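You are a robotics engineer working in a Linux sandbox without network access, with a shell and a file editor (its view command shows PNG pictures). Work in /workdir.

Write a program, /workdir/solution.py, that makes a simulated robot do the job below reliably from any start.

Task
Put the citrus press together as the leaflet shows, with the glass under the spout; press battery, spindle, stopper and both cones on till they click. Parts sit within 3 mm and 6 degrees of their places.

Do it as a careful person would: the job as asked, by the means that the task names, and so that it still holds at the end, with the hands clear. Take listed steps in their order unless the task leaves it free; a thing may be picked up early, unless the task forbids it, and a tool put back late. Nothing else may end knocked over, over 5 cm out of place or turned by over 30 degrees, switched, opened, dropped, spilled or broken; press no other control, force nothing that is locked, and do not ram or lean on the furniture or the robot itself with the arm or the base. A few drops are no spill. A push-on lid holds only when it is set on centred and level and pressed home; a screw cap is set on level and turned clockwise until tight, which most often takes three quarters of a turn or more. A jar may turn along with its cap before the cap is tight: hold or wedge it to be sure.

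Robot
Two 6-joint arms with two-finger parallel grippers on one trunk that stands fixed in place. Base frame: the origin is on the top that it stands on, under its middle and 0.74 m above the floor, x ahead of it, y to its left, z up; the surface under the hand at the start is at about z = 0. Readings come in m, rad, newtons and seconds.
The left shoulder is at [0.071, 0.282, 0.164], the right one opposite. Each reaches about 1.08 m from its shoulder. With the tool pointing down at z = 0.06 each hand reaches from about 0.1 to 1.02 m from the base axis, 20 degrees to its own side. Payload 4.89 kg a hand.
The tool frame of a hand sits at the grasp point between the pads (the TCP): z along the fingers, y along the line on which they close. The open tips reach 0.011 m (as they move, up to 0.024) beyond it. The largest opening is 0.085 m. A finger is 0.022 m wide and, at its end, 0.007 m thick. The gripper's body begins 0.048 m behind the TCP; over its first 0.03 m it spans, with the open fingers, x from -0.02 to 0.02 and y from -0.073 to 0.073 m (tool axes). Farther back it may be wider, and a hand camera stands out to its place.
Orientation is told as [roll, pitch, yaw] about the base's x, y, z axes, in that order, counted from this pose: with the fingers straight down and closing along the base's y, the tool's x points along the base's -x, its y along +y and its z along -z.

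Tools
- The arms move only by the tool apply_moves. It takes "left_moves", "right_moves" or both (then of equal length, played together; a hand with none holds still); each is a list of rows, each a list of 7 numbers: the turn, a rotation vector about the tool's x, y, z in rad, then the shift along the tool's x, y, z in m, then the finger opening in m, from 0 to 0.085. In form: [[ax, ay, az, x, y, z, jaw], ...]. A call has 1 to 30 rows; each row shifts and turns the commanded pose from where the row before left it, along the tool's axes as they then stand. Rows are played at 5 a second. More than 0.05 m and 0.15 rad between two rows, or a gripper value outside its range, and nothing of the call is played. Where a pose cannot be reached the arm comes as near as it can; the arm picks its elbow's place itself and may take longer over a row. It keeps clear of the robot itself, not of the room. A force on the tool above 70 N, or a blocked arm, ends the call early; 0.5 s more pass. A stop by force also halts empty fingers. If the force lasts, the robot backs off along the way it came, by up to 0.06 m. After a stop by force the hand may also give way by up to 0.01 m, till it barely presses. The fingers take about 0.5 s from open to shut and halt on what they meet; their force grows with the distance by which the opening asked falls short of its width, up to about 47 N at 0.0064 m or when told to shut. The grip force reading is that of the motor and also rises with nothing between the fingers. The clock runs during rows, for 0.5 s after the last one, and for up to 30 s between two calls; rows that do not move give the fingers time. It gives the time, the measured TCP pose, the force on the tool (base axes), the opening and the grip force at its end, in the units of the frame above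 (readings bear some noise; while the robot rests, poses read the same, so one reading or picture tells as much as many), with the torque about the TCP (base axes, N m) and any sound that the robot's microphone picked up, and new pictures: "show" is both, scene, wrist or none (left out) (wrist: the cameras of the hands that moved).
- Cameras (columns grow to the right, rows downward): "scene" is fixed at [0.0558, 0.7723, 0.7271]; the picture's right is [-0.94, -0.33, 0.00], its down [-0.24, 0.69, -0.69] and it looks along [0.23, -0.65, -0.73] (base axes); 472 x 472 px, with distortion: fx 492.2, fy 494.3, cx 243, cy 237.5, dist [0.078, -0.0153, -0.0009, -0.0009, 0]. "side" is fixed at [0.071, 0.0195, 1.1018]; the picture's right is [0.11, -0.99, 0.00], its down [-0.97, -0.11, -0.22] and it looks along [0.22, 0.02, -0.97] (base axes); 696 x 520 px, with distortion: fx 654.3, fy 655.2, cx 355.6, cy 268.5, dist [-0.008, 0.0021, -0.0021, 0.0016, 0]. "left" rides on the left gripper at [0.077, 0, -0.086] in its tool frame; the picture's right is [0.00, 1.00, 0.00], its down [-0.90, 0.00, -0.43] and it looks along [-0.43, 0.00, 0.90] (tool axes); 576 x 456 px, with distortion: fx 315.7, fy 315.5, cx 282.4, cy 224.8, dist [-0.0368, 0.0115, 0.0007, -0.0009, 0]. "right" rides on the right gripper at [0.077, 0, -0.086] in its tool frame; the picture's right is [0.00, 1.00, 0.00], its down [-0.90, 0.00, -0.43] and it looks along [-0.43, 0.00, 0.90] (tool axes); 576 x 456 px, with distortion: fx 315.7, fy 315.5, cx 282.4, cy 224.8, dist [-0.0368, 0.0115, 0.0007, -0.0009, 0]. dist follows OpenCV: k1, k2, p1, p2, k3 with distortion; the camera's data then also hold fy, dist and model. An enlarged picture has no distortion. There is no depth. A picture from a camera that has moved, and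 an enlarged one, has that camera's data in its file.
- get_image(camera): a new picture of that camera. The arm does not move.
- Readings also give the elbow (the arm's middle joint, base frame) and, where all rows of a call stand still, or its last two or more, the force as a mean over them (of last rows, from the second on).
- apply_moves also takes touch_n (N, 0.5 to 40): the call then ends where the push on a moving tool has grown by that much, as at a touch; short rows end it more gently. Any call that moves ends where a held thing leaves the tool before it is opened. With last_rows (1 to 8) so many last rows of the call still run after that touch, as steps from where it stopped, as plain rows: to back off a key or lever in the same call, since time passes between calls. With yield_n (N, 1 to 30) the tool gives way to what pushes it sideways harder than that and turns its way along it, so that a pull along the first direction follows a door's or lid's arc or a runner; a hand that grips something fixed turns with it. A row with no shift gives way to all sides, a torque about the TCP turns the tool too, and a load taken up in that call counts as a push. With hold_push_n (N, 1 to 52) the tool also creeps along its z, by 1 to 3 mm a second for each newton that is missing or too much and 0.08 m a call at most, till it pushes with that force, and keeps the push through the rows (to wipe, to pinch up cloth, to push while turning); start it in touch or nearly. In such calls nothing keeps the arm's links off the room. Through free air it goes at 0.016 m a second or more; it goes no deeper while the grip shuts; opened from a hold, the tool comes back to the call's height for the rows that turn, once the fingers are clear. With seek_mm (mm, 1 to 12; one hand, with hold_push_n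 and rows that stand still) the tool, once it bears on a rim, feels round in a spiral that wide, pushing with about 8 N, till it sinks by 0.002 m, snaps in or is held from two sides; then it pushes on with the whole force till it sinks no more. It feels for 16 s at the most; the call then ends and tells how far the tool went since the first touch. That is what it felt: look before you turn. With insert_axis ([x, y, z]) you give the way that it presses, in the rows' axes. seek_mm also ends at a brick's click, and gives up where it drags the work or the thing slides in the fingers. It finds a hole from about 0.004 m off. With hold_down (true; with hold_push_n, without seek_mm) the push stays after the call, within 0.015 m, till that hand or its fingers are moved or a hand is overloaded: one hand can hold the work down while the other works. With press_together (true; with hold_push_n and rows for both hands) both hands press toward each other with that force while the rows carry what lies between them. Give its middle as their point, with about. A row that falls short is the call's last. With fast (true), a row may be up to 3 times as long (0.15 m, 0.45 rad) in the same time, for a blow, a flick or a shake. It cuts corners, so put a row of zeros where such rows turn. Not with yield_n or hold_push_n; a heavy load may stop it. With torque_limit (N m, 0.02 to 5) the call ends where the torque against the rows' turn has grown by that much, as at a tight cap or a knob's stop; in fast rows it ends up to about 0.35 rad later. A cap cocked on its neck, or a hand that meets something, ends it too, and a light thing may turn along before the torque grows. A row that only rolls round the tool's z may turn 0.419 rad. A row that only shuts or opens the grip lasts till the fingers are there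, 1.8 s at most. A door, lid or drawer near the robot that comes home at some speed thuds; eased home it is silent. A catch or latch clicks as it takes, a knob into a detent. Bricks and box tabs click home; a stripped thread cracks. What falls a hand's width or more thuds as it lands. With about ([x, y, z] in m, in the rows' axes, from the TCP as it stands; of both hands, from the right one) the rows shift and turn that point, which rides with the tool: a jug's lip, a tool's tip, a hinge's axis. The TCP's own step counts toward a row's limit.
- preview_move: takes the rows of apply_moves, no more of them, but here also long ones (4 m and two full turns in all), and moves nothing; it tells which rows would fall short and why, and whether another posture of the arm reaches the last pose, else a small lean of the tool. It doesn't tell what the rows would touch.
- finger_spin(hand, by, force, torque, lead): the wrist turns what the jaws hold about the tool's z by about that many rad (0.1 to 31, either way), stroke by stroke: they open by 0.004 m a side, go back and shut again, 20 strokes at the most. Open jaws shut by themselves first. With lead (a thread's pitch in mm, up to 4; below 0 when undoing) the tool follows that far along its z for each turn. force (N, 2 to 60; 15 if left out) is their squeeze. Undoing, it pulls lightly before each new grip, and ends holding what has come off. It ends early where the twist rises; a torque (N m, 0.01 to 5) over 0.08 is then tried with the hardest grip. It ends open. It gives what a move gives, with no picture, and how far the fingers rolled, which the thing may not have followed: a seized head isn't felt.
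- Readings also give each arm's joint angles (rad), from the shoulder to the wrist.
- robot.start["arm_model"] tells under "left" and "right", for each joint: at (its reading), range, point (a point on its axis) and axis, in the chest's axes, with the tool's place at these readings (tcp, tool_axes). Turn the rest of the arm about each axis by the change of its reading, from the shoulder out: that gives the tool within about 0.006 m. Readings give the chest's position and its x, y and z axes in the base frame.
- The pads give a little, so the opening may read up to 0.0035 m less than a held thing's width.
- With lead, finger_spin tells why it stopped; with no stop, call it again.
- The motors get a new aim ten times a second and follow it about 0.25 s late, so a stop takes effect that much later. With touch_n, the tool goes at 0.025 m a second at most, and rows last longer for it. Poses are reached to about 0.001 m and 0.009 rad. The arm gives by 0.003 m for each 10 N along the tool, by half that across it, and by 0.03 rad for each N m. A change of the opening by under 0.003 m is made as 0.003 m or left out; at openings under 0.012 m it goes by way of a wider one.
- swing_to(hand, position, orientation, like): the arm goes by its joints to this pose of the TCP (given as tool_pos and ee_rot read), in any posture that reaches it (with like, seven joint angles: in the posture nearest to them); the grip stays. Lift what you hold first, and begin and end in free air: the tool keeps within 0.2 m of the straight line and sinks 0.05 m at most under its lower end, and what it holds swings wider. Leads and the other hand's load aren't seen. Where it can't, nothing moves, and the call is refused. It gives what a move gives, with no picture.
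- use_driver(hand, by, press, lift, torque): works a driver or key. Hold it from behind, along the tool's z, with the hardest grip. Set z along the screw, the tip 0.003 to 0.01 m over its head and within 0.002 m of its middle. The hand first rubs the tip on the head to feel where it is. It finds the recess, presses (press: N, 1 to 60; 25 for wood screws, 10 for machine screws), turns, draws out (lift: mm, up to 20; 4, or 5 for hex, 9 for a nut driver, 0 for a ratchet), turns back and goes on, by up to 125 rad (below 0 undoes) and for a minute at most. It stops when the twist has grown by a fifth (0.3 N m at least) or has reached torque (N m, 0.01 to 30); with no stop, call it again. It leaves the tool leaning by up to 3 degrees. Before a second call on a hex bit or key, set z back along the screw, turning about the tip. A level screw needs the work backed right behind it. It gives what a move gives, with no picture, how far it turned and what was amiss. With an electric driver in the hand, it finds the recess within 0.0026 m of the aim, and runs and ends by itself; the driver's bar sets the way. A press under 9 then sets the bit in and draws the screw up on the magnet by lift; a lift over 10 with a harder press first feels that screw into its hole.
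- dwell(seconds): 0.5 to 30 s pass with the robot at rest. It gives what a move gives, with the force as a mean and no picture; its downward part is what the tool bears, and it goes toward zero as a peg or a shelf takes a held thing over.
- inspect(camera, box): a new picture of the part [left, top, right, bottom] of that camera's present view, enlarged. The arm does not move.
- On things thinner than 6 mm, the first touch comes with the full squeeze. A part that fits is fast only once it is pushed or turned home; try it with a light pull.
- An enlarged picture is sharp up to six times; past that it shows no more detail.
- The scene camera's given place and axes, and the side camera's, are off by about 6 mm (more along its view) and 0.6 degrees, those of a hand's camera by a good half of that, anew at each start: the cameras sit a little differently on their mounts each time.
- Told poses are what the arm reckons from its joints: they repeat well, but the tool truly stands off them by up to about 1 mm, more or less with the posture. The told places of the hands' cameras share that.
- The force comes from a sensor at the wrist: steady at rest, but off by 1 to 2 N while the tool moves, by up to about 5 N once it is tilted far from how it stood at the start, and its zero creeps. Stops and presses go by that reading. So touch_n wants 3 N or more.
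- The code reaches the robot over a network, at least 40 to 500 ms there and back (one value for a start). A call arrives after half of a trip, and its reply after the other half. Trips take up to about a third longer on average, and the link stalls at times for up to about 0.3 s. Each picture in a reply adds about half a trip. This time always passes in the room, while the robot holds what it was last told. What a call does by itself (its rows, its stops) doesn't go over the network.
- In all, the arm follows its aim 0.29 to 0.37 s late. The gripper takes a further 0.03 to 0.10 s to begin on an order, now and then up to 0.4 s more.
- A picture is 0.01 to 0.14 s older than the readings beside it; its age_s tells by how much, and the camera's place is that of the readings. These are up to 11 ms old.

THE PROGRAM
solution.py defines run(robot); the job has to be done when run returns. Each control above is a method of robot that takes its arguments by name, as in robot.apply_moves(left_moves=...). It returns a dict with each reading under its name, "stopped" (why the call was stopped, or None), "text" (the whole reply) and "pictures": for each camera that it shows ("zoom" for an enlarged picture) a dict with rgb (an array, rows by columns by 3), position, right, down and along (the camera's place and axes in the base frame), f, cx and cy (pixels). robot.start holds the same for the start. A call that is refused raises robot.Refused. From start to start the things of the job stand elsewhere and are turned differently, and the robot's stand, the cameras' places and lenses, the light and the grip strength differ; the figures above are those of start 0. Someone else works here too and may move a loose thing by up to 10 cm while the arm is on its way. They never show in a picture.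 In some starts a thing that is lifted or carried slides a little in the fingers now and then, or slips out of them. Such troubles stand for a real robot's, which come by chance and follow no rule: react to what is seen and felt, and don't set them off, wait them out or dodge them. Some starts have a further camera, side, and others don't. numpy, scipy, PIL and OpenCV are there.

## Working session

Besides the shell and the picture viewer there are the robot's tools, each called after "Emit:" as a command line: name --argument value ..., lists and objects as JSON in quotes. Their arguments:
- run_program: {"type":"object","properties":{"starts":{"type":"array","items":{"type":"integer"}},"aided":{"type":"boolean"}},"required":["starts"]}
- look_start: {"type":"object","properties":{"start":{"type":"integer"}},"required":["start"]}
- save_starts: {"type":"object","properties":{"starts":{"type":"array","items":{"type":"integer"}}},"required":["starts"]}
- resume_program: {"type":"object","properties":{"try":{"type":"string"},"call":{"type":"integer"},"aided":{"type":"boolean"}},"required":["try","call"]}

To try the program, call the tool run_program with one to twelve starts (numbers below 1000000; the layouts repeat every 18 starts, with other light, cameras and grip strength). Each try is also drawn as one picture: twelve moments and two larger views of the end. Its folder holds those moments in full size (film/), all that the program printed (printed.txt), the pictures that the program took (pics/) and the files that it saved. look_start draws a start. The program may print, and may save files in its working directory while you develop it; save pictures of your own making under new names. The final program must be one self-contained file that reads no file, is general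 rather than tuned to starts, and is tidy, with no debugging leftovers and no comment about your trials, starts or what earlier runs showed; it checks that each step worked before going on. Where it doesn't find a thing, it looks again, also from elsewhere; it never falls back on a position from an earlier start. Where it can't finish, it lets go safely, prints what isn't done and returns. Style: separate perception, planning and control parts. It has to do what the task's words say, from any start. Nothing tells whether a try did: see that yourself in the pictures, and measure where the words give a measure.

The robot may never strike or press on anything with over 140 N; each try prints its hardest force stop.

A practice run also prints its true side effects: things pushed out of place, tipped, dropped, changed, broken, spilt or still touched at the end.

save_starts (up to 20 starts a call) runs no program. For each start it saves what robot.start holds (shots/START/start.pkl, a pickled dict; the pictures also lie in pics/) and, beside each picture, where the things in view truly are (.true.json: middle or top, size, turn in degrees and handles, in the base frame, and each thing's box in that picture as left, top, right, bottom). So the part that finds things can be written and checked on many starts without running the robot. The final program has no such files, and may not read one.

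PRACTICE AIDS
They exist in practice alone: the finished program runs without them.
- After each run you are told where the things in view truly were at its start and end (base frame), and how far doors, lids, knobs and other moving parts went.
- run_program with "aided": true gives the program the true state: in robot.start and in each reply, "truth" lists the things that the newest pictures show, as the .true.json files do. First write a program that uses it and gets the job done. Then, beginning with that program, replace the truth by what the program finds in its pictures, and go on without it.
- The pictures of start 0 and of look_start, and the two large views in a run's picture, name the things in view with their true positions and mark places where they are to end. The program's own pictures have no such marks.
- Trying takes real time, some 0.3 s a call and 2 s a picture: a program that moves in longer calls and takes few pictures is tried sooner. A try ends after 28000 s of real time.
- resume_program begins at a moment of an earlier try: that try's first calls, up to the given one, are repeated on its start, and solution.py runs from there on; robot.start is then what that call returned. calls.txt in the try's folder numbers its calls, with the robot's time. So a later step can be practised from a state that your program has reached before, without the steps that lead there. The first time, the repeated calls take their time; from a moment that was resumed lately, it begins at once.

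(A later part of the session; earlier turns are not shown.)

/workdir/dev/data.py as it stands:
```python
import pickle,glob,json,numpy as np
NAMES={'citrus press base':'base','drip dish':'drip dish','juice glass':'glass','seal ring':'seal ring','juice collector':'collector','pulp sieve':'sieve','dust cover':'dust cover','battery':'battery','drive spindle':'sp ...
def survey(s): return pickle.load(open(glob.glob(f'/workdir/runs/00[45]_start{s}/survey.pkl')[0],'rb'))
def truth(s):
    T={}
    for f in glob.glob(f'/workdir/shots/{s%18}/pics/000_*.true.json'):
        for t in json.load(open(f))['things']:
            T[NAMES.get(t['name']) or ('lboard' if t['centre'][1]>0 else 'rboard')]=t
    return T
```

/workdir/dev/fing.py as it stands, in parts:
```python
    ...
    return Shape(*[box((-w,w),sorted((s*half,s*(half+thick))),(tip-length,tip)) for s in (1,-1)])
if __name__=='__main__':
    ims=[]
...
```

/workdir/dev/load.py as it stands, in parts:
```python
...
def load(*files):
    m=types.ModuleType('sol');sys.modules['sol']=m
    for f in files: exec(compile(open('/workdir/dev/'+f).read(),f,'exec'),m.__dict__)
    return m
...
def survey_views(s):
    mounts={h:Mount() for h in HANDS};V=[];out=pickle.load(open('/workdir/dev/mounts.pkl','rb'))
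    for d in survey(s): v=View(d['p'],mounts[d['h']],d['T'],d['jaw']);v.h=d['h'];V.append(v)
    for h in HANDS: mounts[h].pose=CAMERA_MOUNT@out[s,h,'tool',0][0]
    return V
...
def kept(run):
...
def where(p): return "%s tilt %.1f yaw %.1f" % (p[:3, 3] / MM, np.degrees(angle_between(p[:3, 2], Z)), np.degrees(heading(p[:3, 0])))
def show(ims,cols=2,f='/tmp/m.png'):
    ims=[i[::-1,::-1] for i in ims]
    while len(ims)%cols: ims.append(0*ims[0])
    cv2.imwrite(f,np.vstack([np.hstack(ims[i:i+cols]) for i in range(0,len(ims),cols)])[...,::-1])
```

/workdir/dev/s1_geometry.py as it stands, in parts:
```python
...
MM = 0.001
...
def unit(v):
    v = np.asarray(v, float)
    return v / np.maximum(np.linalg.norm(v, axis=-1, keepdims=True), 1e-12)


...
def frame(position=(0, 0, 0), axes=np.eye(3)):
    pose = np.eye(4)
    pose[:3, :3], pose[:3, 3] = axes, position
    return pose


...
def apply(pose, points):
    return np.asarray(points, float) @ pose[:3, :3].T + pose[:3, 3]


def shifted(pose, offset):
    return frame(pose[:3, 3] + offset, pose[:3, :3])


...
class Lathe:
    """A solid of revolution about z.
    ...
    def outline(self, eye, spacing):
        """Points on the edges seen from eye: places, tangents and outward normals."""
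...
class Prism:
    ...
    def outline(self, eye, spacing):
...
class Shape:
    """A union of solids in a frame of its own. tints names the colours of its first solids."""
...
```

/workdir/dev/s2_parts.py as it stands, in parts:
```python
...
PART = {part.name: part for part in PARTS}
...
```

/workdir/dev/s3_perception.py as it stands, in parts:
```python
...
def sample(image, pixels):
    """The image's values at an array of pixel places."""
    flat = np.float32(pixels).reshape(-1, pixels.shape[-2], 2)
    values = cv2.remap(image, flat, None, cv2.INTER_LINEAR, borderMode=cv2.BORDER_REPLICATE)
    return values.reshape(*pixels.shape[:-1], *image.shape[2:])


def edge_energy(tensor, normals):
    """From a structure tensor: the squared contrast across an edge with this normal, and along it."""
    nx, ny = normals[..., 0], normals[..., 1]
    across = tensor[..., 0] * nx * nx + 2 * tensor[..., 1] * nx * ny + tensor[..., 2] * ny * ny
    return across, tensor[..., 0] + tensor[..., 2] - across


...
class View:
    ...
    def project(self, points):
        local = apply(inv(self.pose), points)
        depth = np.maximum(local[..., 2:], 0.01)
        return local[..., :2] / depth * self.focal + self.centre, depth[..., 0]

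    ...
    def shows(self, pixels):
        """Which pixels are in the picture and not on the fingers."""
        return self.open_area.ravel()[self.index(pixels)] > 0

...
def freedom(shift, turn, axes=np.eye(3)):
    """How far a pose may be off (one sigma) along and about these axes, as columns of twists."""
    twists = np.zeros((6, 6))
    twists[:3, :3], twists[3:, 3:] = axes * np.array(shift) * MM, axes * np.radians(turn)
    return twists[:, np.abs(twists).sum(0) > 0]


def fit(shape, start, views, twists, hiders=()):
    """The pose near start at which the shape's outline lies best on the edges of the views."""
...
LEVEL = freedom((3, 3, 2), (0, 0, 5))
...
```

View /workdir/runs/013_start29/film.png

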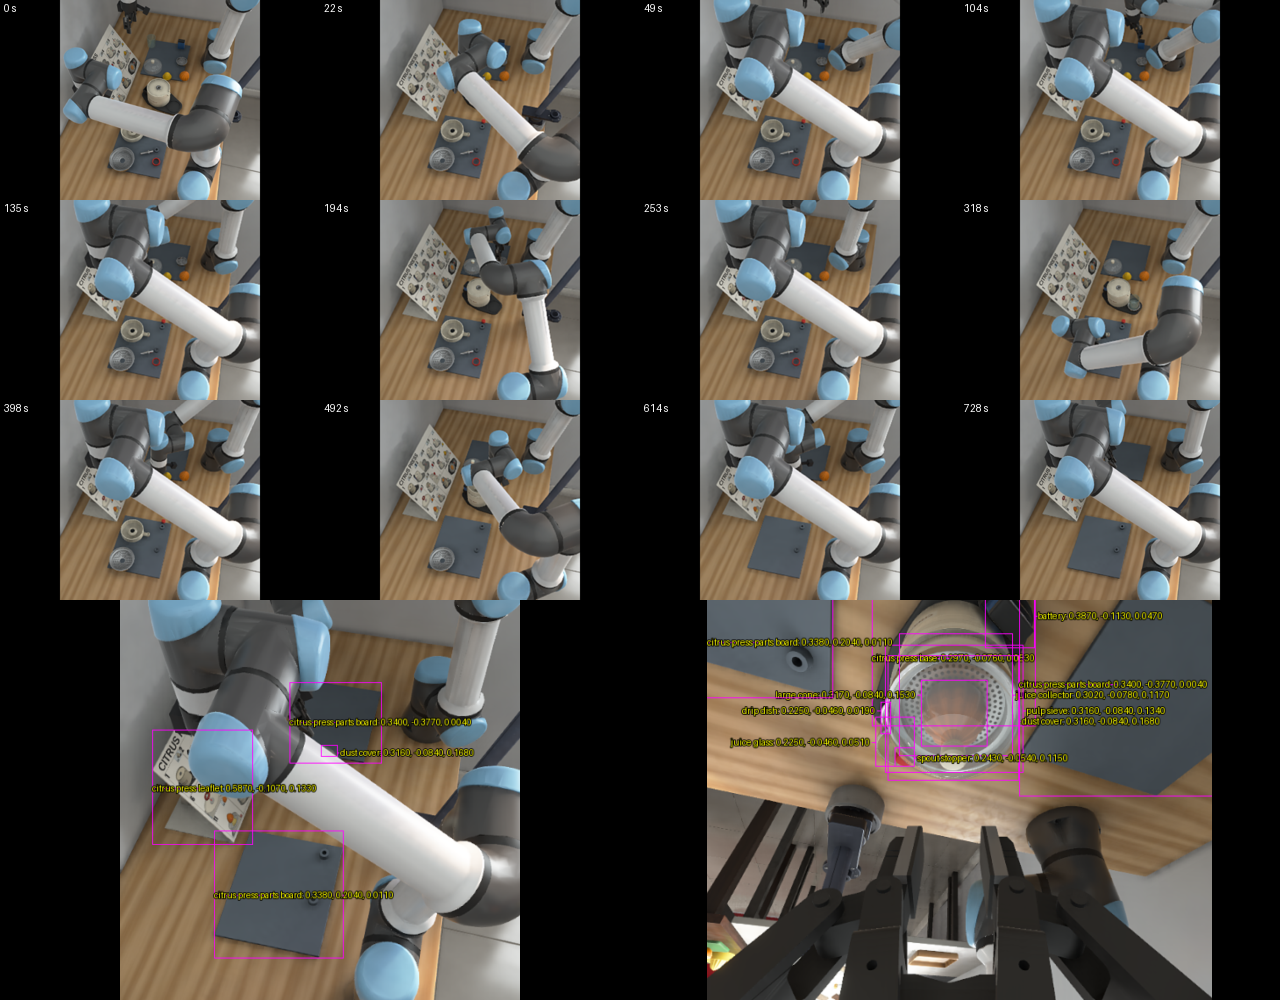

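```bash
cd /workdir; sed -n 104,160p runs/013_start29/trace.txt | cut -c1-260; cat runs/013_start29/printed.txt | head; python3 - <<'E'
import json,glob
t=json.load(open('/workdir/shots/11/pics/000_scene.true.json'))
print(t.keys())
for x in t['things']: print({k:v for k,v in x.items() if k!='box'})
E
```

```text
104 left 2 {} jaw 25.0 open 25.2 grip 0 pos [330.2 256.5  77.7] err [0.02 0.13 0.15] F [0.1 0.4 0.7] 
105 left 10 {'touch_n': 6.0} jaw 25.0 open 25.2 grip 0 pos [311.7 248.4  37.2] err [-0.05 -0.68  0.16] F [-0.1  1.2  0.6] 
106 left 2 {} jaw 0.0 open 10.0 grip 44 pos [311.7 248.4  37.3] err [-0.05 -0.68  0.26] F [0.1 1.2 0.7] 
107 left 5 {} jaw 0.0 open 10.0 grip 44 pos [311.6 248.6  97.1] err [-0.15 -0.48  0.06] F [ 0.   0.9 -0.1] 
108 left 22 {} jaw 0.0 open 10.0 grip 44 pos [334.6 -73.4 209.6] err [ 2.1  -1.03 -1.57] F [3.6 3.1 0.9] 
109 left 2 {} jaw 0.0 open 10.0 grip 44 pos [334.6 -73.1 209.7] err [ 2.1  -0.73 -1.47] F [3.7 3.3 1. ] 
110 left 10 {'touch_n': 6.0} jaw 0.0 open 10.0 grip 44 pos [332.8 -70.6 160.5] err [-0.98 -0.57  0.26] F [2.7 3.  1.1] 
111 left 2 {} jaw 0.0 open 10.0 grip 44 pos [332.7 -70.6 160.6] err [-1.08 -0.57  0.36] F [2.8 3.  0.9] 
112 left 2 {'touch_n': 6.0} jaw 0.0 open 10.0 grip 43 pos [333.9 -69.1 152. ] err [ 0.12  0.64 -0.03] F [2.7 3.  1.6] 
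113 left 10 {'touch_n': 6} jaw 0.0 open 10.0 grip 43 pos [334.2 -69.5 132.8] err [0.42 0.24 8.77] F [3.2 2.5 3.5] {'stopped': 'stopped in row 9 (left hand): touch'}
114 left 11 {'touch_n': 15} jaw 0.0 open 10.0 grip 44 pos [335.6 -69.1 130.4] err [ 1.4  0.4 17.6] F [ 6.8  3.3 -2.2] {'stopped': 'stopped in row 5 (left hand): touch', 'heard': 'snap'}
115 left 2 {} jaw 18.0 open 18.4 grip 0 pos [335.7 -69.1 130.4] err [0.1 0.  0. ] F [2.9 2.9 1.4] 
116 left 4 {} jaw 18.0 open 18.4 grip 0 pos [367.5 -43.8 146.4] err [-1.58 -0.71  0.92] F [2.8 2.4 1.4] 
117 left 7 {} jaw 18.0 open 18.4 grip 0 pos [355.7 -84.5 232.4] err [-1.85 -0.82  0.95] F [ 0.3 -0.3  1.1] 
118 left 2 {} jaw 18.0 open 18.4 grip 0 pos [355.7 -84.5 232.4] err [-1.85 -0.82  0.95] F [ 0.4 -0.1  1.1] 
119 left 21 {} jaw 18.0 open 18.4 grip 0 pos [360.5 -99.  228.6] err [-0.34  0.57 -0.45] F [-0.6 -0.3  0.2] 
120 left 2 {} jaw 18.0 open 18.4 grip 0 pos [360.6 -98.9 228.6] err [-0.24  0.67 -0.45] F [-0.6 -0.3  0.6] 
121 left 13 {} jaw 18.0 open 18.4 grip 0 pos [362.2 285.2 577.4] err [ 0.28 -0.7   0.04] F [-0.4  0.1  0.3] 
122 right 19 {} jaw 85.0 open 85.2 grip 0 pos [254.1 291.3 123.1] err [ 1.25 -1.37 -2.11] F [ 0.3 -0.5 -0.2] 
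123 right 2 {} jaw 85.0 open 85.2 grip 0 pos [254.2 291.1 123.2] err [ 1.35 -1.57 -2.01] F [ 0.2 -0.8  0. ] 
124 right 14 {} jaw 85.0 open 85.2 grip 0 pos [277.3 264.6 121.2] err [0.03 0.42 0.28] F [ 0.9  0.3 -0.8] 
125 right 2 {} jaw 85.0 open 85.2 grip 0 pos [277.3 264.6 121.2] err [0.03 0.42 0.28] F [ 1.1  0.1 -0.9] 
126 right 5 {} jaw 53.0 open 53.2 grip 0 pos [243.5 275.1  79.6] err [-0.3  -0.46 -0.32] F [ 0.4 -0.4  0.2] 
127 right 2 {} jaw 53.0 open 53.2 grip 0 pos [243.5 275.1  79.6] err [-0.3  -0.46 -0.32] F [ 0.5 -0.1  0.3] 
128 right 9 {'touch_n': 6.0} jaw 53.0 open 53.2 grip 0 pos [243.7 275.5  35. ] err [ 0.47  0.06 -0.03] F [0.2 0.  0.3] 
129 right 2 {} jaw 28.0 open 29.2 grip 1 pos [243.7 275.5  34.9] err [ 0.47  0.06 -0.13] F [ 0.4 -0.4  0.2] 
130 right 5 {} jaw 28.0 open 28.7 grip 1 pos [243.5 275.2  94.3] err [ 0.27 -0.24 -0.73] F [0.1 0.1 0.1] 
131 right 14 {} jaw 28.0 open 28.7 grip 1 pos [318.5 -83.1 192.6] err [1.32 0.58 0.89] F [0.1 0.  0.4] 
132 right 2 {} jaw 28.0 open 28.7 grip 0 pos [318.4 -82.9 192.5] err [1.22 0.78 0.79] F [ 0.1 -0.1  0.3] 
133 right 10 {'touch_n': 6.0} jaw 28.0 open 26.4 grip 0 pos [316.5 -84.  144.3] err [-0.56  0.25 -0.12] F [ 0.5 -0.5  0.8] 
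134 right 2 {} jaw 28.0 open 26.4 grip 0 pos [316.5 -83.9 144.3] err [-0.56  0.35 -0.12] F [ 0.4 -0.2  1. ] 
135 right 2 {'touch_n': 6.0} jaw 28.0 open 26.4 grip 1 pos [318.4 -84.  137. ] err [-0.43 -0.09  1.02] F [-1.   0.4  2.5] 
136 right 1 {'touch_n': 6} jaw 28.0 open 26.4 grip 1 pos [318.4 -84.  136.8] err [-0.43 -0.09  2.52] F [-1.  -0.3  5.7] 
137 right 2 {} jaw 46.0 open 46.4 grip 0 pos [318.3 -83.8 136.8] err [-0.53  0.11  2.52] F [ 0.5 -0.1  0.4] 
138 right 4 {} jaw 46.0 open 46.4 grip 0 pos [318.  -87.3 179.4] err [ 0.33 -1.04  0.19] F [ 0.2 -1.  -0.5] 
139 right 3 {} jaw 46.0 open 46.4 grip 0 pos [325.7 -68.6 218.5] err [-0.02 -0.31  0.6 ] F [ 0.  -0.3 -0.4] 
140 right 2 {} jaw 46.0 open 46.4 grip 0 pos [325.7 -68.6 218.6] err [-0.02 -0.31  0.7 ] F [ 0.1 -0.4 -0.3] 
141 right 18 {} jaw 46.0 open 46.4 grip 0 pos [327.1 -81.6 218.1] err [ 0.54 -0.82 -0.84] F [1.  0.1 0.7] 
142 right 2 {} jaw 46.0 open 46.4 grip 0 pos [327.  -81.5 218.1] err [ 0.44 -0.72 -0.84] F [0.8 0.1 0.4] 
143 right 5 {} jaw 85.0 open 85.2 grip 0 pos [346.  121.5 156.6] err [0.01 0.29 0.37] F [ 0.4 -0.9 -0.1] 
144 right 2 {} jaw 85.0 open 85.2 grip 0 pos [345.9 121.5 156.5] err [-0.09  0.29  0.27] F [ 0.3 -0.8 -0.1] 
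145 right 23 {} jaw 85.0 open 85.2 grip 0 pos [336.6 113.4 151.4] err [-0.37 -0.25 -0.19] F [-0.4 -0.5 -1.5] 
146 right 2 {} jaw 85.0 open 85.2 grip 0 pos [336.8 113.5 151.1] err [-0.17 -0.15 -0.49] F [-0.3 -0.5 -1.3] 
147 right 8 {} jaw 20.5 open 20.1 grip 0 pos [450.5 148.7  93.7] err [ 0.31 -0.52  0.22] F [ 0.1 -0.3  0.4] 
148 right 2 {} jaw 20.5 open 20.1 grip 0 pos [450.4 148.4  93.8] err [ 0.21 -0.82  0.32] F [ 0.2 -0.4  0.3] 
149 right 9 {'touch_n': 6.0} jaw 20.5 open 20.1 grip 0 pos [450.4 150.2  48.6] err [-0.27  0.15 -0.41] F [0.5 0.1 0.6] 
150 right 2 {} jaw 0.0 open 4.1 grip 40 pos [450.4 150.1  48.6] err [-0.27  0.05 -0.41] F [0.2 0.1 0.9] 
151 right 5 {} jaw 0.0 open 4.1 grip 40 pos [450.4 150.1 107.9] err [-0.27  0.05 -1.11] F [ 0.3 -0.3 -1.3] 
152 right 8 {} jaw 0.0 open 4.1 grip 40 pos [ 366.8 -104.8  206.1] err [0.21 0.59 0.42] F [-0.1  0.2 -0.8] 
153 right 2 {} jaw 0.0 open 4.1 grip 41 pos [ 366.7 -104.7  205.9] err [0.11 0.69 0.22] F [-0.1 -0.1 -0.9] 
154 right 10 {'touch_n': 6.0} jaw 0.0 open 4.1 grip 41 pos [ 366.3 -105.8  157.4] err [ 0.05 -0.16  0.62] F [ 0.3 -0.7 -0.5] 
155 right 2 {} jaw 0.0 open 4.1 grip 40 pos [ 366.3 -105.8  157.5] err [ 0.05 -0.16  0.72] F [ 0.3 -0.7 -0.8] 
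156 right 2 {'touch_n': 6.0} jaw 0.0 open 4.1 grip 41 pos [ 366.4 -105.7  149.5] err [ 0.09 -0.22 -0.03] F [ 0.5 -0.2 -0.8] 
157 right 6 {'touch_n': 6} jaw 0.0 open 4.1 grip 40 pos [ 366.6 -105.8  140.4] err [ 0.29 -0.32  6.87] F [ 0.4 -0.5  1.6] {'stopped': 'stopped in row 6 (right hand): touch'}
158 right 2 {} jaw 13.0 open 12.8 grip 0 pos [ 366.6 -105.9  140.3] err [ 0.  -0.1 -0.1] F [ 0.5 -0.7  0.7] 
159 right 4 {} jaw 13.0 open 12.8 grip 0 pos [ 366.4 -105.7  185.5] err [-0.32  0.15  0.1 ] F [ 0.2 -0.4 -0.6] 
160 right 3 {} jaw 13.0 open 12.8 grip 0 pos [303.1 -69.  257. ] err [ 0.55  0.21 -0.44] F [ 0.4 -0.9 -0.7] 
dict_keys(['time_s', 'things'])
{'name': 'citrus press base', 'centre': [0.297, -0.076, 0.053], 'size': [0.234, 0.132, 0.106], 'yaw': 158.0, 'tilt': 0, 'foot_top_z': [0.0, 0.106]}
{'name': 'drip dish', 'centre': [0.243, -0.37, 0.015], 'size': [0.066, 0.066, 0.013], 'yaw': -127.0, 'tilt': 0, 'foot_top_z': [0.008, 0.021]}
{'name': 'juice glass', 'centre': [0.455, -0.466, 0.044], 'size': [0.056, 0.055, 0.072], 'yaw': 130.0, 'tilt': 0, 'foot_top_z': [0.008, 0.08]}
{'name': 'seal ring', 'centre': [0.243, 0.276, 0.013], 'size': [0.038, 0.038, 0.009], 'yaw': 138.0, 'tilt': 0, 'foot_top_z': [0.008, 0.017]}
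{'name': 'juice collector', 'centre': [0.38, 0.15, 0.025], 'size': [0.145, 0.112, 0.034], 'yaw': -179.0, 'tilt': 0, 'foot_top_z': [0.008, 0.042]}
{'name': 'pulp sieve', 'centre': [0.4, 0.305, 0.022], 'size': [0.116, 0.116, 0.027], 'yaw': -108.0, 'tilt': 0, 'foot_top_z': [0.008, 0.035]}
{'name': 'dust cover', 'centre': [0.402, -0.291, 0.039], 'size': [0.108, 0.108, 0.062], 'yaw': -90.0, 'tilt': 0, 'foot_top_z': [0.008, 0.07]}
{'name': 'battery', 'centre': [0.27, -0.489, 0.04], 'size': [0.02, 0.04, 0.064], 'yaw': -90.0, 'tilt': 0, 'foot_top_z': [0.008, 0.072]}
{'name': 'drive spindle', 'centre': [0.298, 0.243, 0.016], 'size': [0.018, 0.018, 0.062], 'yaw': 23.0, 'tilt': 96, 'foot_top_z': [0.004, 0.028]}
{'name': 'spout stopper', 'centre': [0.257, 0.062, 0.02], 'size': [0.02, 0.02, 0.024], 'yaw': -90.0, 'tilt': 0, 'foot_top_z': [0.008, 0.032]}
{'name': 'small cone', 'centre': [0.305, -0.242, 0.027], 'size': [0.052, 0.052, 0.037], 'yaw': 92.0, 'tilt': 0, 'foot_top_z': [0.008, 0.045]}
{'name': 'large cone', 'centre': [0.204, -0.265, 0.03], 'size': [0.058, 0.058, 0.048], 'yaw': -136.0, 'tilt': 13, 'foot_top_z': [-0.003, 0.063]}
{'name': 'citrus press leaflet', 'centre': [0.587, -0.107, 0.133], 'size': [0.42, 0.193, 0.265], 'yaw': -91.0, 'tilt': 0, 'foot_top_z': [0.0, 0.265]}
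{'name': 'citrus press parts board', 'centre': [0.34, -0.377, 0.004], 'size': [0.29, 0.25, 0.008], 'yaw': -90.0, 'tilt': 0, 'foot_top_z': [0.0, 0.008]}
{'name': 'citrus press parts board', 'centre': [0.338, 0.204, 0.011], 'size': [0.29, 0.25, 0.022], 'yaw': -89.0, 'tilt': 0, 'foot_top_z': [0.0, 0.022]}
```

```bash
cd /workdir/dev; cat > /tmp/a.py <<'E'
from load import *
K=kept('013')
for i,k in enumerate(K):
    if any(w in k['label'] for w in ('sieve','cone','cover')): print(i,k['label'],len(k['views']),[(n,where(T)) for n,T in k['things'] if n in k['label']])
def big(v,things,z=2):
    im=cv2.resize(np.uint8(255*(v.rgb/255.)**0.9),None,fx=z,fy=z,interpolation=cv2.INTER_CUBIC)
    for sh,T in things:
        for p in v.outline(sh,T,0.004).pixels: cv2.circle(im,(int((p[0]+.5)*z*8),int((p[1]+.5)*z*8)),8,(0,255,0),-1,cv2.LINE_AA,3)
    return im
ks=[k for k in K if k['label'] in('sieve look','sieve seated')]
ims=[big(v,[(PART['sieve'].shape,k['things'][0][1])],1.5) for k in ks for v in k['views']]
show(ims)
E
./r /tmp/a.py
```

```text
38 sieve look 2 [('sieve', '[399.59 304.79   9.03] tilt 0.0 yaw -0.0')]
39 sieve pre 1 [('sieve', '[399.88 305.45   9.23] tilt 0.0 yaw -0.0')]
40 sieve hover 1 [('sieve', '[317.09 -82.16 182.78] tilt 0.6 yaw -40.8')]
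41 sieve hover 1 [('sieve', '[317.13 -83.97 146.02] tilt 0.1 yaw -41.3')]
42 sieve seated 2 [('sieve', '[317.99 -84.72 121.17] tilt 0.3 yaw 157.7')]
43 small cone look 2 [('small cone', '[ 304.79 -242.32    9.75] tilt 0.0 yaw 0.0')]
44 small cone pre 1 [('small cone', '[ 304.78 -241.91    9.79] tilt 0.0 yaw 0.0')]
45 small cone hover 1 [('small cone', '[317.19 -83.85 200.59] tilt 1.2 yaw 29.3')]
46 small cone hover 1 [('small cone', '[317.21 -84.24 163.25] tilt 7.1 yaw 29.1')]
47 small cone seated 2 [('small cone', '[316.18 -84.75 127.62] tilt 0.5 yaw 157.3')]
48 large cone look 2 [('large cone', '[ 208.43 -265.29    7.73] tilt 12.6 yaw 0.0')]
49 large cone pre 1 [('large cone', '[ 209.54 -265.1     7.71] tilt 12.6 yaw 0.1')]
50 large cone hover 1 [('large cone', '[316.04 -85.29 212.18] tilt 0.7 yaw 6.2')]
51 large cone hover 1 [('large cone', '[316.99 -84.89 174.27] tilt 0.5 yaw 6.2')]
52 large cone seated 2 [('large cone', '[316.65 -85.02 130.15] tilt 0.7 yaw 156.7')]
53 dust cover look 2 [('dust cover', '[ 401.07 -291.04   11.78] tilt 1.1 yaw -0.0')]
54 dust cover pre 1 [('dust cover', '[ 402.17 -291.03   11.6 ] tilt 1.1 yaw -0.1')]
55 dust cover hover 1 [('dust cover', '[317.6  -87.19 196.53] tilt 2.9 yaw 39.5')]
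56 dust cover hover 1 [('dust cover', '[317.05 -83.88 159.26] tilt 0.7 yaw 39.5')]
57 dust cover seated 2 [('dust cover', '[316.   -83.57 139.97] tilt 1.1 yaw 157.7')]
```

View /tmp/m.png

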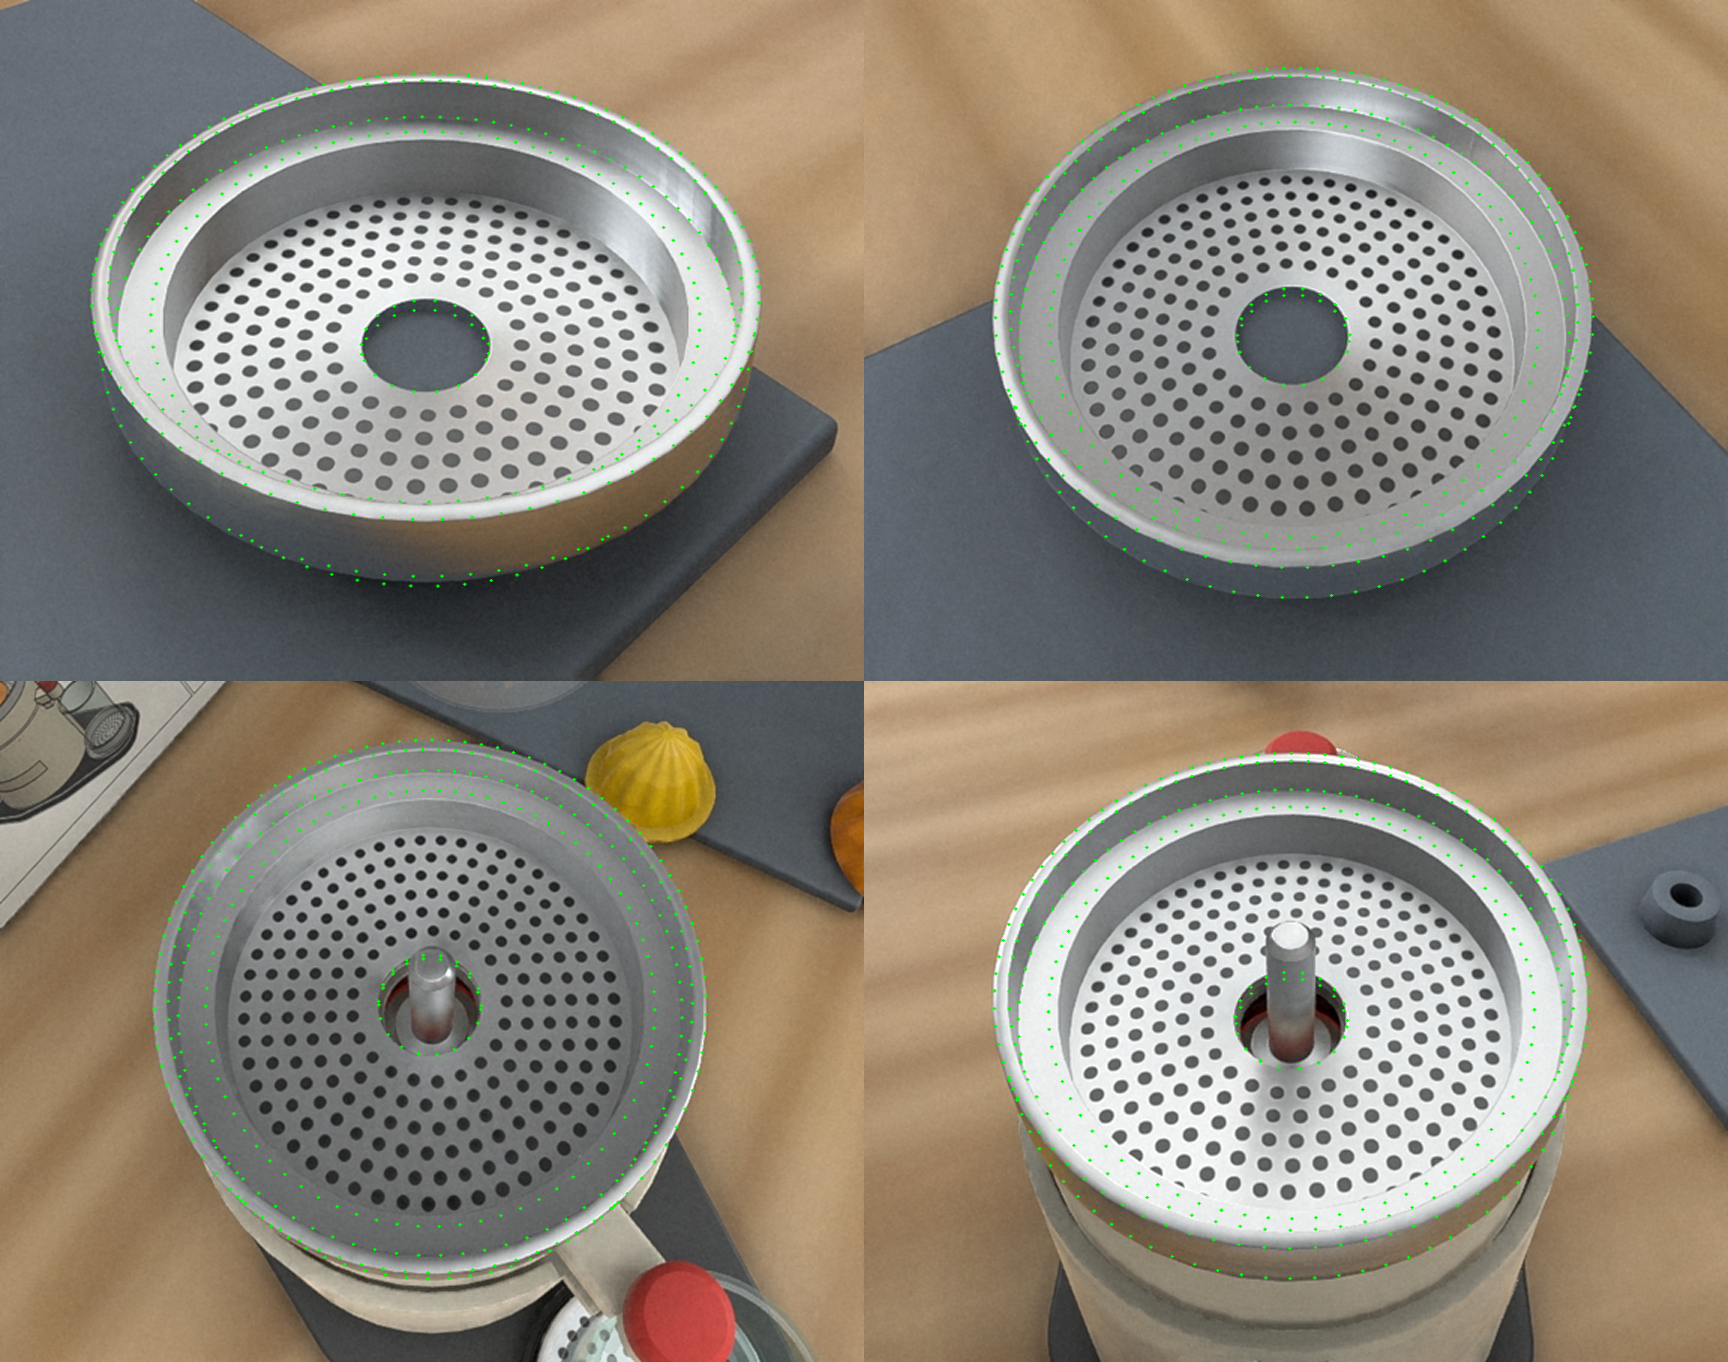

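```bash
cd /workdir/dev; cat > rz.py <<'E'
from load import *
def rzmap(pairs,rs,zs):
    ang=np.linspace(0,2*np.pi,120,endpoint=False);out=np.stack([np.cos(ang),np.sin(ang),0*ang],1);tan=out[:,[1,0,2]]*[-1,1,0]
    tot=np.zeros((len(zs),len(rs)));cnt=tot.copy()
    for v,T in pairs:
        for i,z in enumerate(zs):
            P=rs[:,None,None]*MM*out+z*MM*Z
            px=v.project(apply(T,P))[0];t=unit(v.project(apply(T,P+1e-4*tan))[0]-px);n=t[...,::-1]*[1,-1]
            a,l=edge_energy(sample(v.tensor,px),n);s=np.maximum(a-2*l,0)/(a+l+4);ok=v.shows(px)
            tot[i]+=(s*ok).sum(1);cnt[i]+=ok.sum(1)
    return tot/(cnt+30)
def peaks2(m,rs,zs,n=14):
    tops=(m==cv2.dilate(m,np.ones((7,5))));I=np.argwhere(tops);I=I[np.argsort(-m[tops])][:n]
    return [(round(rs[j],1),round(zs[i],1),round(m[i,j],2)) for i,j in I]
if __name__=='__main__':
    K=kept('013');ims=[]
    for name,ids,R,H in (('sieve',[38,39,40,41,42],62,32),('dust cover',[53,54,55,56,57],58,66),('large cone',[48,49,50,51,52],34,52),('small cone',[43,44,45,47],30,42)):
        pairs=[(v,dict(K[i]['things'])[name]) for i in ids for v in K[i]['views']]
        rs=np.arange(0.5,R,0.2);zs=np.arange(-5,H,0.2);m=rzmap(pairs,rs,zs);print(name,[tuple(map(float,p)) for p in peaks2(m,rs,zs)])
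        im=cv2.applyColorMap(np.uint8(255*m/m.max()),cv2.COLORMAP_INFERNO);im=cv2.resize(im,None,fx=2,fy=2)
        for so in PART[name].shape.solids: cv2.polylines(im,[np.int32((so.profile/MM-[0.5,-5])*10)],True,(0,255,0),1)
        c=np.zeros((720,640,3),np.uint8);c[:im.shape[0],:im.shape[1]]=im;ims.append(c[::-1])
    cv2.imwrite('/tmp/m.png',np.vstack([np.hstack(ims[:2]),np.hstack(ims[2:])[140:]]))
E
./r rz.py
```

```text
sieve [(57.7, 27.0, 0.83), (12.1, 3.0, 0.7), (57.1, 25.2, 0.56), (55.1, 26.8, 0.54), (47.1, 17.0, 0.47), (54.5, 17.8, 0.46), (57.5, 13.6, 0.42), (46.7, 3.4, 0.34), (51.5, 31.0, 0.26), (52.3, 30.6, 0.26), (61.7, 20.0, 0.25), (59.1, 12.2, 0.24), (55.9, 8.2, 0.23), (3.1, 31.4, 0.23)]
dust cover [(53.5, 21.6, 0.43), (9.9, 59.8, 0.34), (54.3, 7.8, 0.29), (54.5, 12.6, 0.28), (54.5, 14.0, 0.28), (54.5, 11.0, 0.28), (56.9, 15.4, 0.27), (57.9, 8.6, 0.27), (54.3, -2.6, 0.27), (10.7, 57.2, 0.26), (56.3, 5.2, 0.25), (9.1, 58.0, 0.24), (56.7, 7.6, 0.24), (49.9, 28.0, 0.24)]
large cone [(28.9, 0.2, 0.36), (28.7, 7.2, 0.28), (28.9, 5.6, 0.28), (28.3, 12.6, 0.25), (25.7, 21.2, 0.18), (26.7, 18.8, 0.17), (23.5, 26.0, 0.15), (0.9, 48.8, 0.14), (23.1, 28.0, 0.13), (22.9, 29.0, 0.13), (28.1, 28.6, 0.13), (28.1, 22.0, 0.12), (25.3, 27.6, 0.12), (0.5, 26.4, 0.12)]
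small cone [(25.9, 2.0, 0.68), (21.1, 2.2, 0.42), (20.7, 13.4, 0.25), (24.9, 9.8, 0.23), (21.3, 7.4, 0.22), (24.5, 11.6, 0.22), (23.3, 9.0, 0.21), (22.7, 9.8, 0.21), (20.7, 9.2, 0.2), (18.9, 17.0, 0.2), (16.5, 22.4, 0.2), (15.9, 23.4, 0.2), (21.9, 11.2, 0.2), (23.9, 14.8, 0.19)]
```

View /tmp/m.png

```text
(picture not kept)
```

```bash
cd /workdir/dev; cat > /tmp/a.py <<'E'
from load import *
K=kept('013')
C=Shape(Lathe([(0, 0), (53.9, 0), (53.9, 23), (49.5,30.5),(42.5, 37.5), (30, 46), (10,50), (0, 50)], creases=(2,)),
                             Lathe([(0, 50), (8.9, 50), (9.9, 62), (0, 62)], creases=(2,)),
                             clear=(0,))
def big(v,things,z=2):
    a=v.rgb/255.;g=cv2.GaussianBlur(a,(0,0),12);a=np.clip(g+2.2*(a-g),0,1)
    im=cv2.resize(np.uint8(255*a),None,fx=z,fy=z,interpolation=cv2.INTER_CUBIC)
    for sh,T in things:
        for p in v.outline(sh,T,0.006).pixels: cv2.circle(im,(int((p[0]+.5)*z*8),int((p[1]+.5)*z*8)),8,(0,255,0),-1,cv2.LINE_AA,3)
    return im
ims=[]
for i in (53,54,56):
    T=dict(K[i]['things'])['dust cover'];f=fit(C,shifted(T,-2*MM*Z),K[i]['views'],LEVEL);print(f.score,where(f.pose))
    ims+=[big(v,[(C,f.pose)],1.3) for v in K[i]['views']]
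show(ims)
E
./r /tmp/a.py
```

```text
0.5177101490628101 [ 401.34 -290.82    8.73] tilt 1.1 yaw 0.3
0.58791090763474 [ 402.4  -290.99    8.97] tilt 1.1 yaw -3.8
0.583407133668869 [317.17 -83.76 157.  ] tilt 0.7 yaw 39.6
```

View /tmp/m.png

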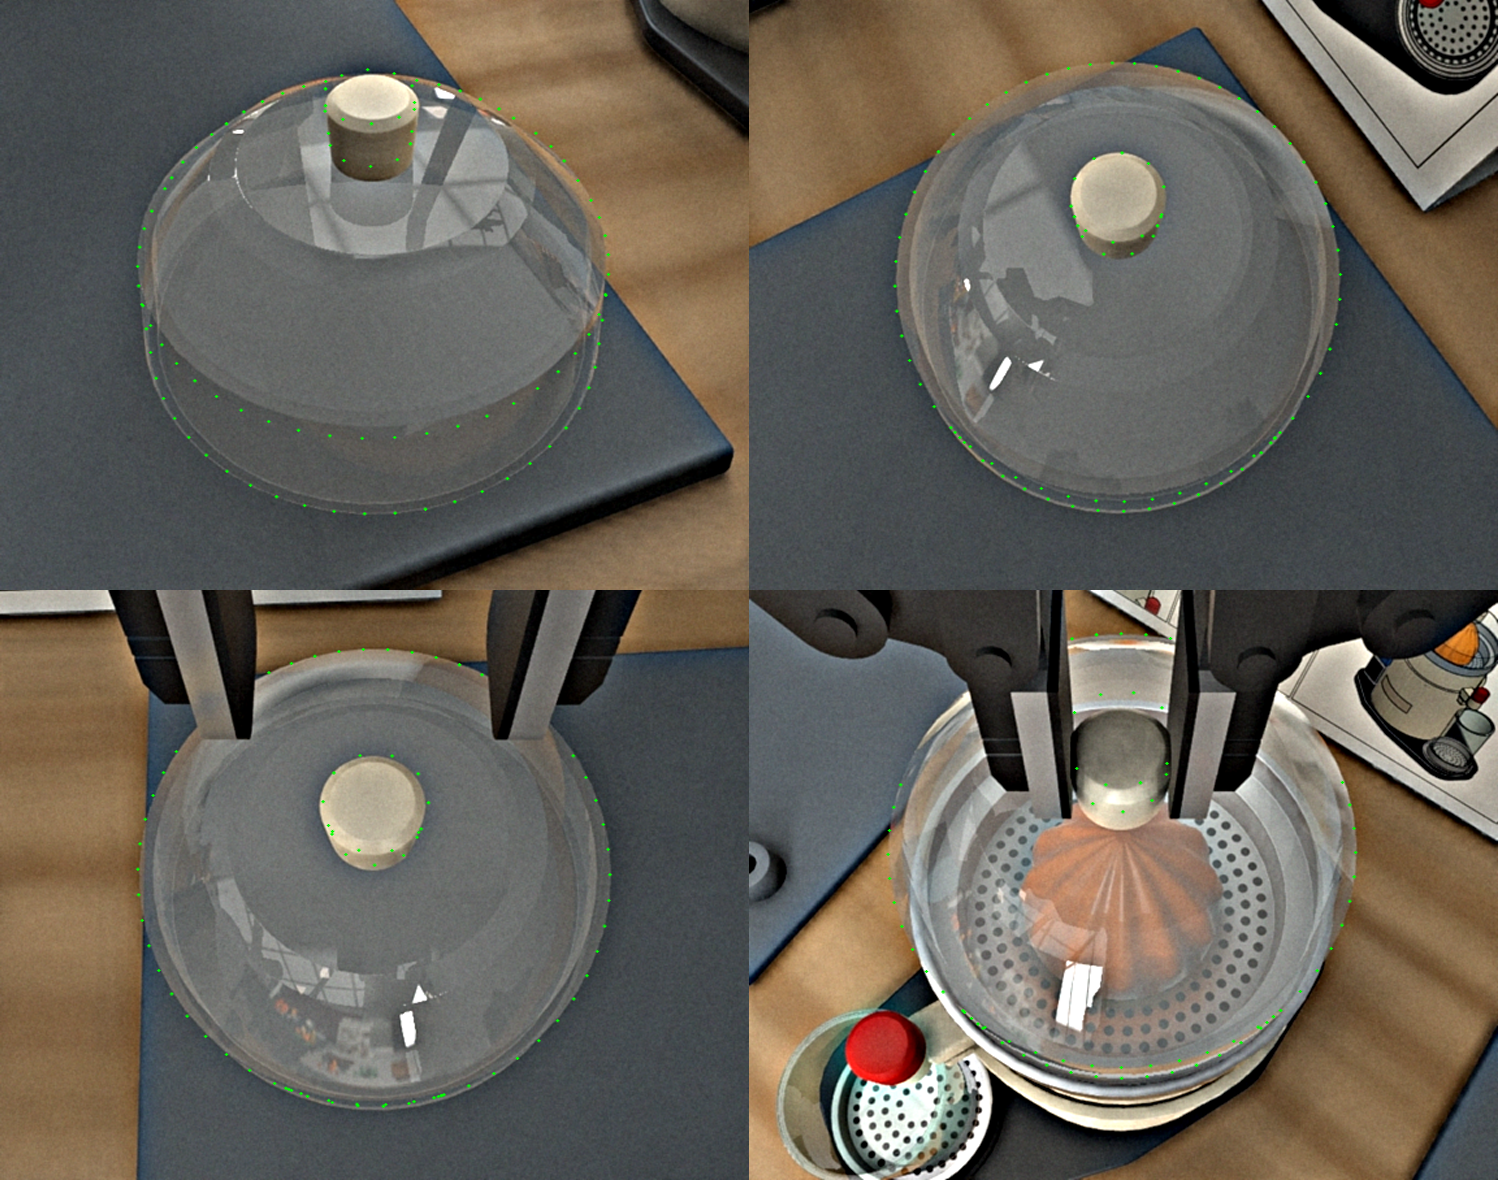

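```bash
cd /workdir/dev; cat > /tmp/a.py <<'E'
from load import *
K=kept('013')
def mk(p):
    R,zs,r1,z1,r2,zt,rk0,rk1,zk,rk2=p
    return Shape(Lathe([(0, 0), (R, 0), (R, zs), (r1,z1),(r2,zt), (0, zt)], creases=(2,4)),
                 Lathe([(0, zt), (rk0, zt), (rk1, zk),(rk2,62), (0, 62)], creases=(2,3)),clear=(0,))
SV=survey_views(29)
sets=[(K[53]['views']+K[54]['views'],frame([.4017,-.291,.009])),(K[55]['views'],shifted(dict(K[55]['things'])['dust cover'],-2.5*MM*Z)),(K[56]['views'],shifted(dict(K[56]['things'])['dust cover'],-2.5*MM*Z)),(K[57]['views'],shifted(dict(K[57]['things'])['dust cover'],-2.5*MM*Z))]
def ev(p,v=False):
    C=mk(p);t=0
    for k,(V,T) in enumerate(sets):
        f=fit(C,T,V,freedom((1,1,.5 if k==0 else 1),(0,0,1) if k==0 else (1,1,1)));t+=f.score*(3 if k==0 else 1)
        if v: print(round(f.score,2),where(f.pose))
    return t/6
p=np.array([53.9,26,46,38,32,46,9,10,60,8.]);b=ev(p,1)
for st in (1.5,1,.5,.25):
    for i in range(len(p)):
        for s in (1,-1):
            while True:
                q=p.copy();q[i]+=s*st;e=ev(q)
                if e>b+.001: p,b=q,e
                else: break
    print(st,p,b)
ev(p,1)
C=mk(p)
def big(v,things,z=2):
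    a=v.rgb/255.;g=cv2.GaussianBlur(a,(0,0),12);a=np.clip(g+2.2*(a-g),0,1)
    im=cv2.resize(np.uint8(255*a),None,fx=z,fy=z,interpolation=cv2.INTER_CUBIC)
    for sh,T in things:
        for p in v.outline(sh,T,0.006).pixels: cv2.circle(im,(int((p[0]+.5)*z*8),int((p[1]+.5)*z*8)),8,(0,255,0),-1,cv2.LINE_AA,3)
    return im
ims=[]
for V,T in (sets[0],sets[3]):
    f=fit(C,T,V,LEVEL);ims+=[big(v,[(C,f.pose)],1.1) for v in V[:2]]
show(ims)
E
time ./r /tmp/a.py
```

```text
0.39 [ 401.15 -291.14    8.16] tilt 0.0 yaw -0.0
0.44 [318.12 -87.06 191.98] tilt 2.0 yaw 39.5
0.46 [317.32 -83.78 154.2 ] tilt 1.0 yaw 39.5
0.37 [315.89 -83.91 135.29] tilt 0.2 yaw 157.7
1.5 [53.9 23.  46.  38.  30.5 46.   9.  10.  60.   8. ] 0.44902332779901566
1 [53.9 24.  46.  38.  30.5 46.   9.  10.  60.   8. ] 0.4637029042694703
0.5 [53.9 24.  46.  38.  30.  46.   9.  10.  60.   8. ] 0.4894286194622491
0.25 [53.65 24.25 46.   38.   30.   46.    9.   10.   60.    8.  ] 0.49680862146543553
0.54 [ 401.54 -291.29    9.  ] tilt 0.0 yaw -0.0
0.44 [318.02 -87.07 193.48] tilt 1.5 yaw 39.5
0.46 [317.15 -83.97 156.4 ] tilt 1.8 yaw 39.5
0.46 [315.39 -84.55 137.94] tilt 0.1 yaw 157.7
real	0m9.792s
user	0m9.577s
sys	0m0.195s
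```

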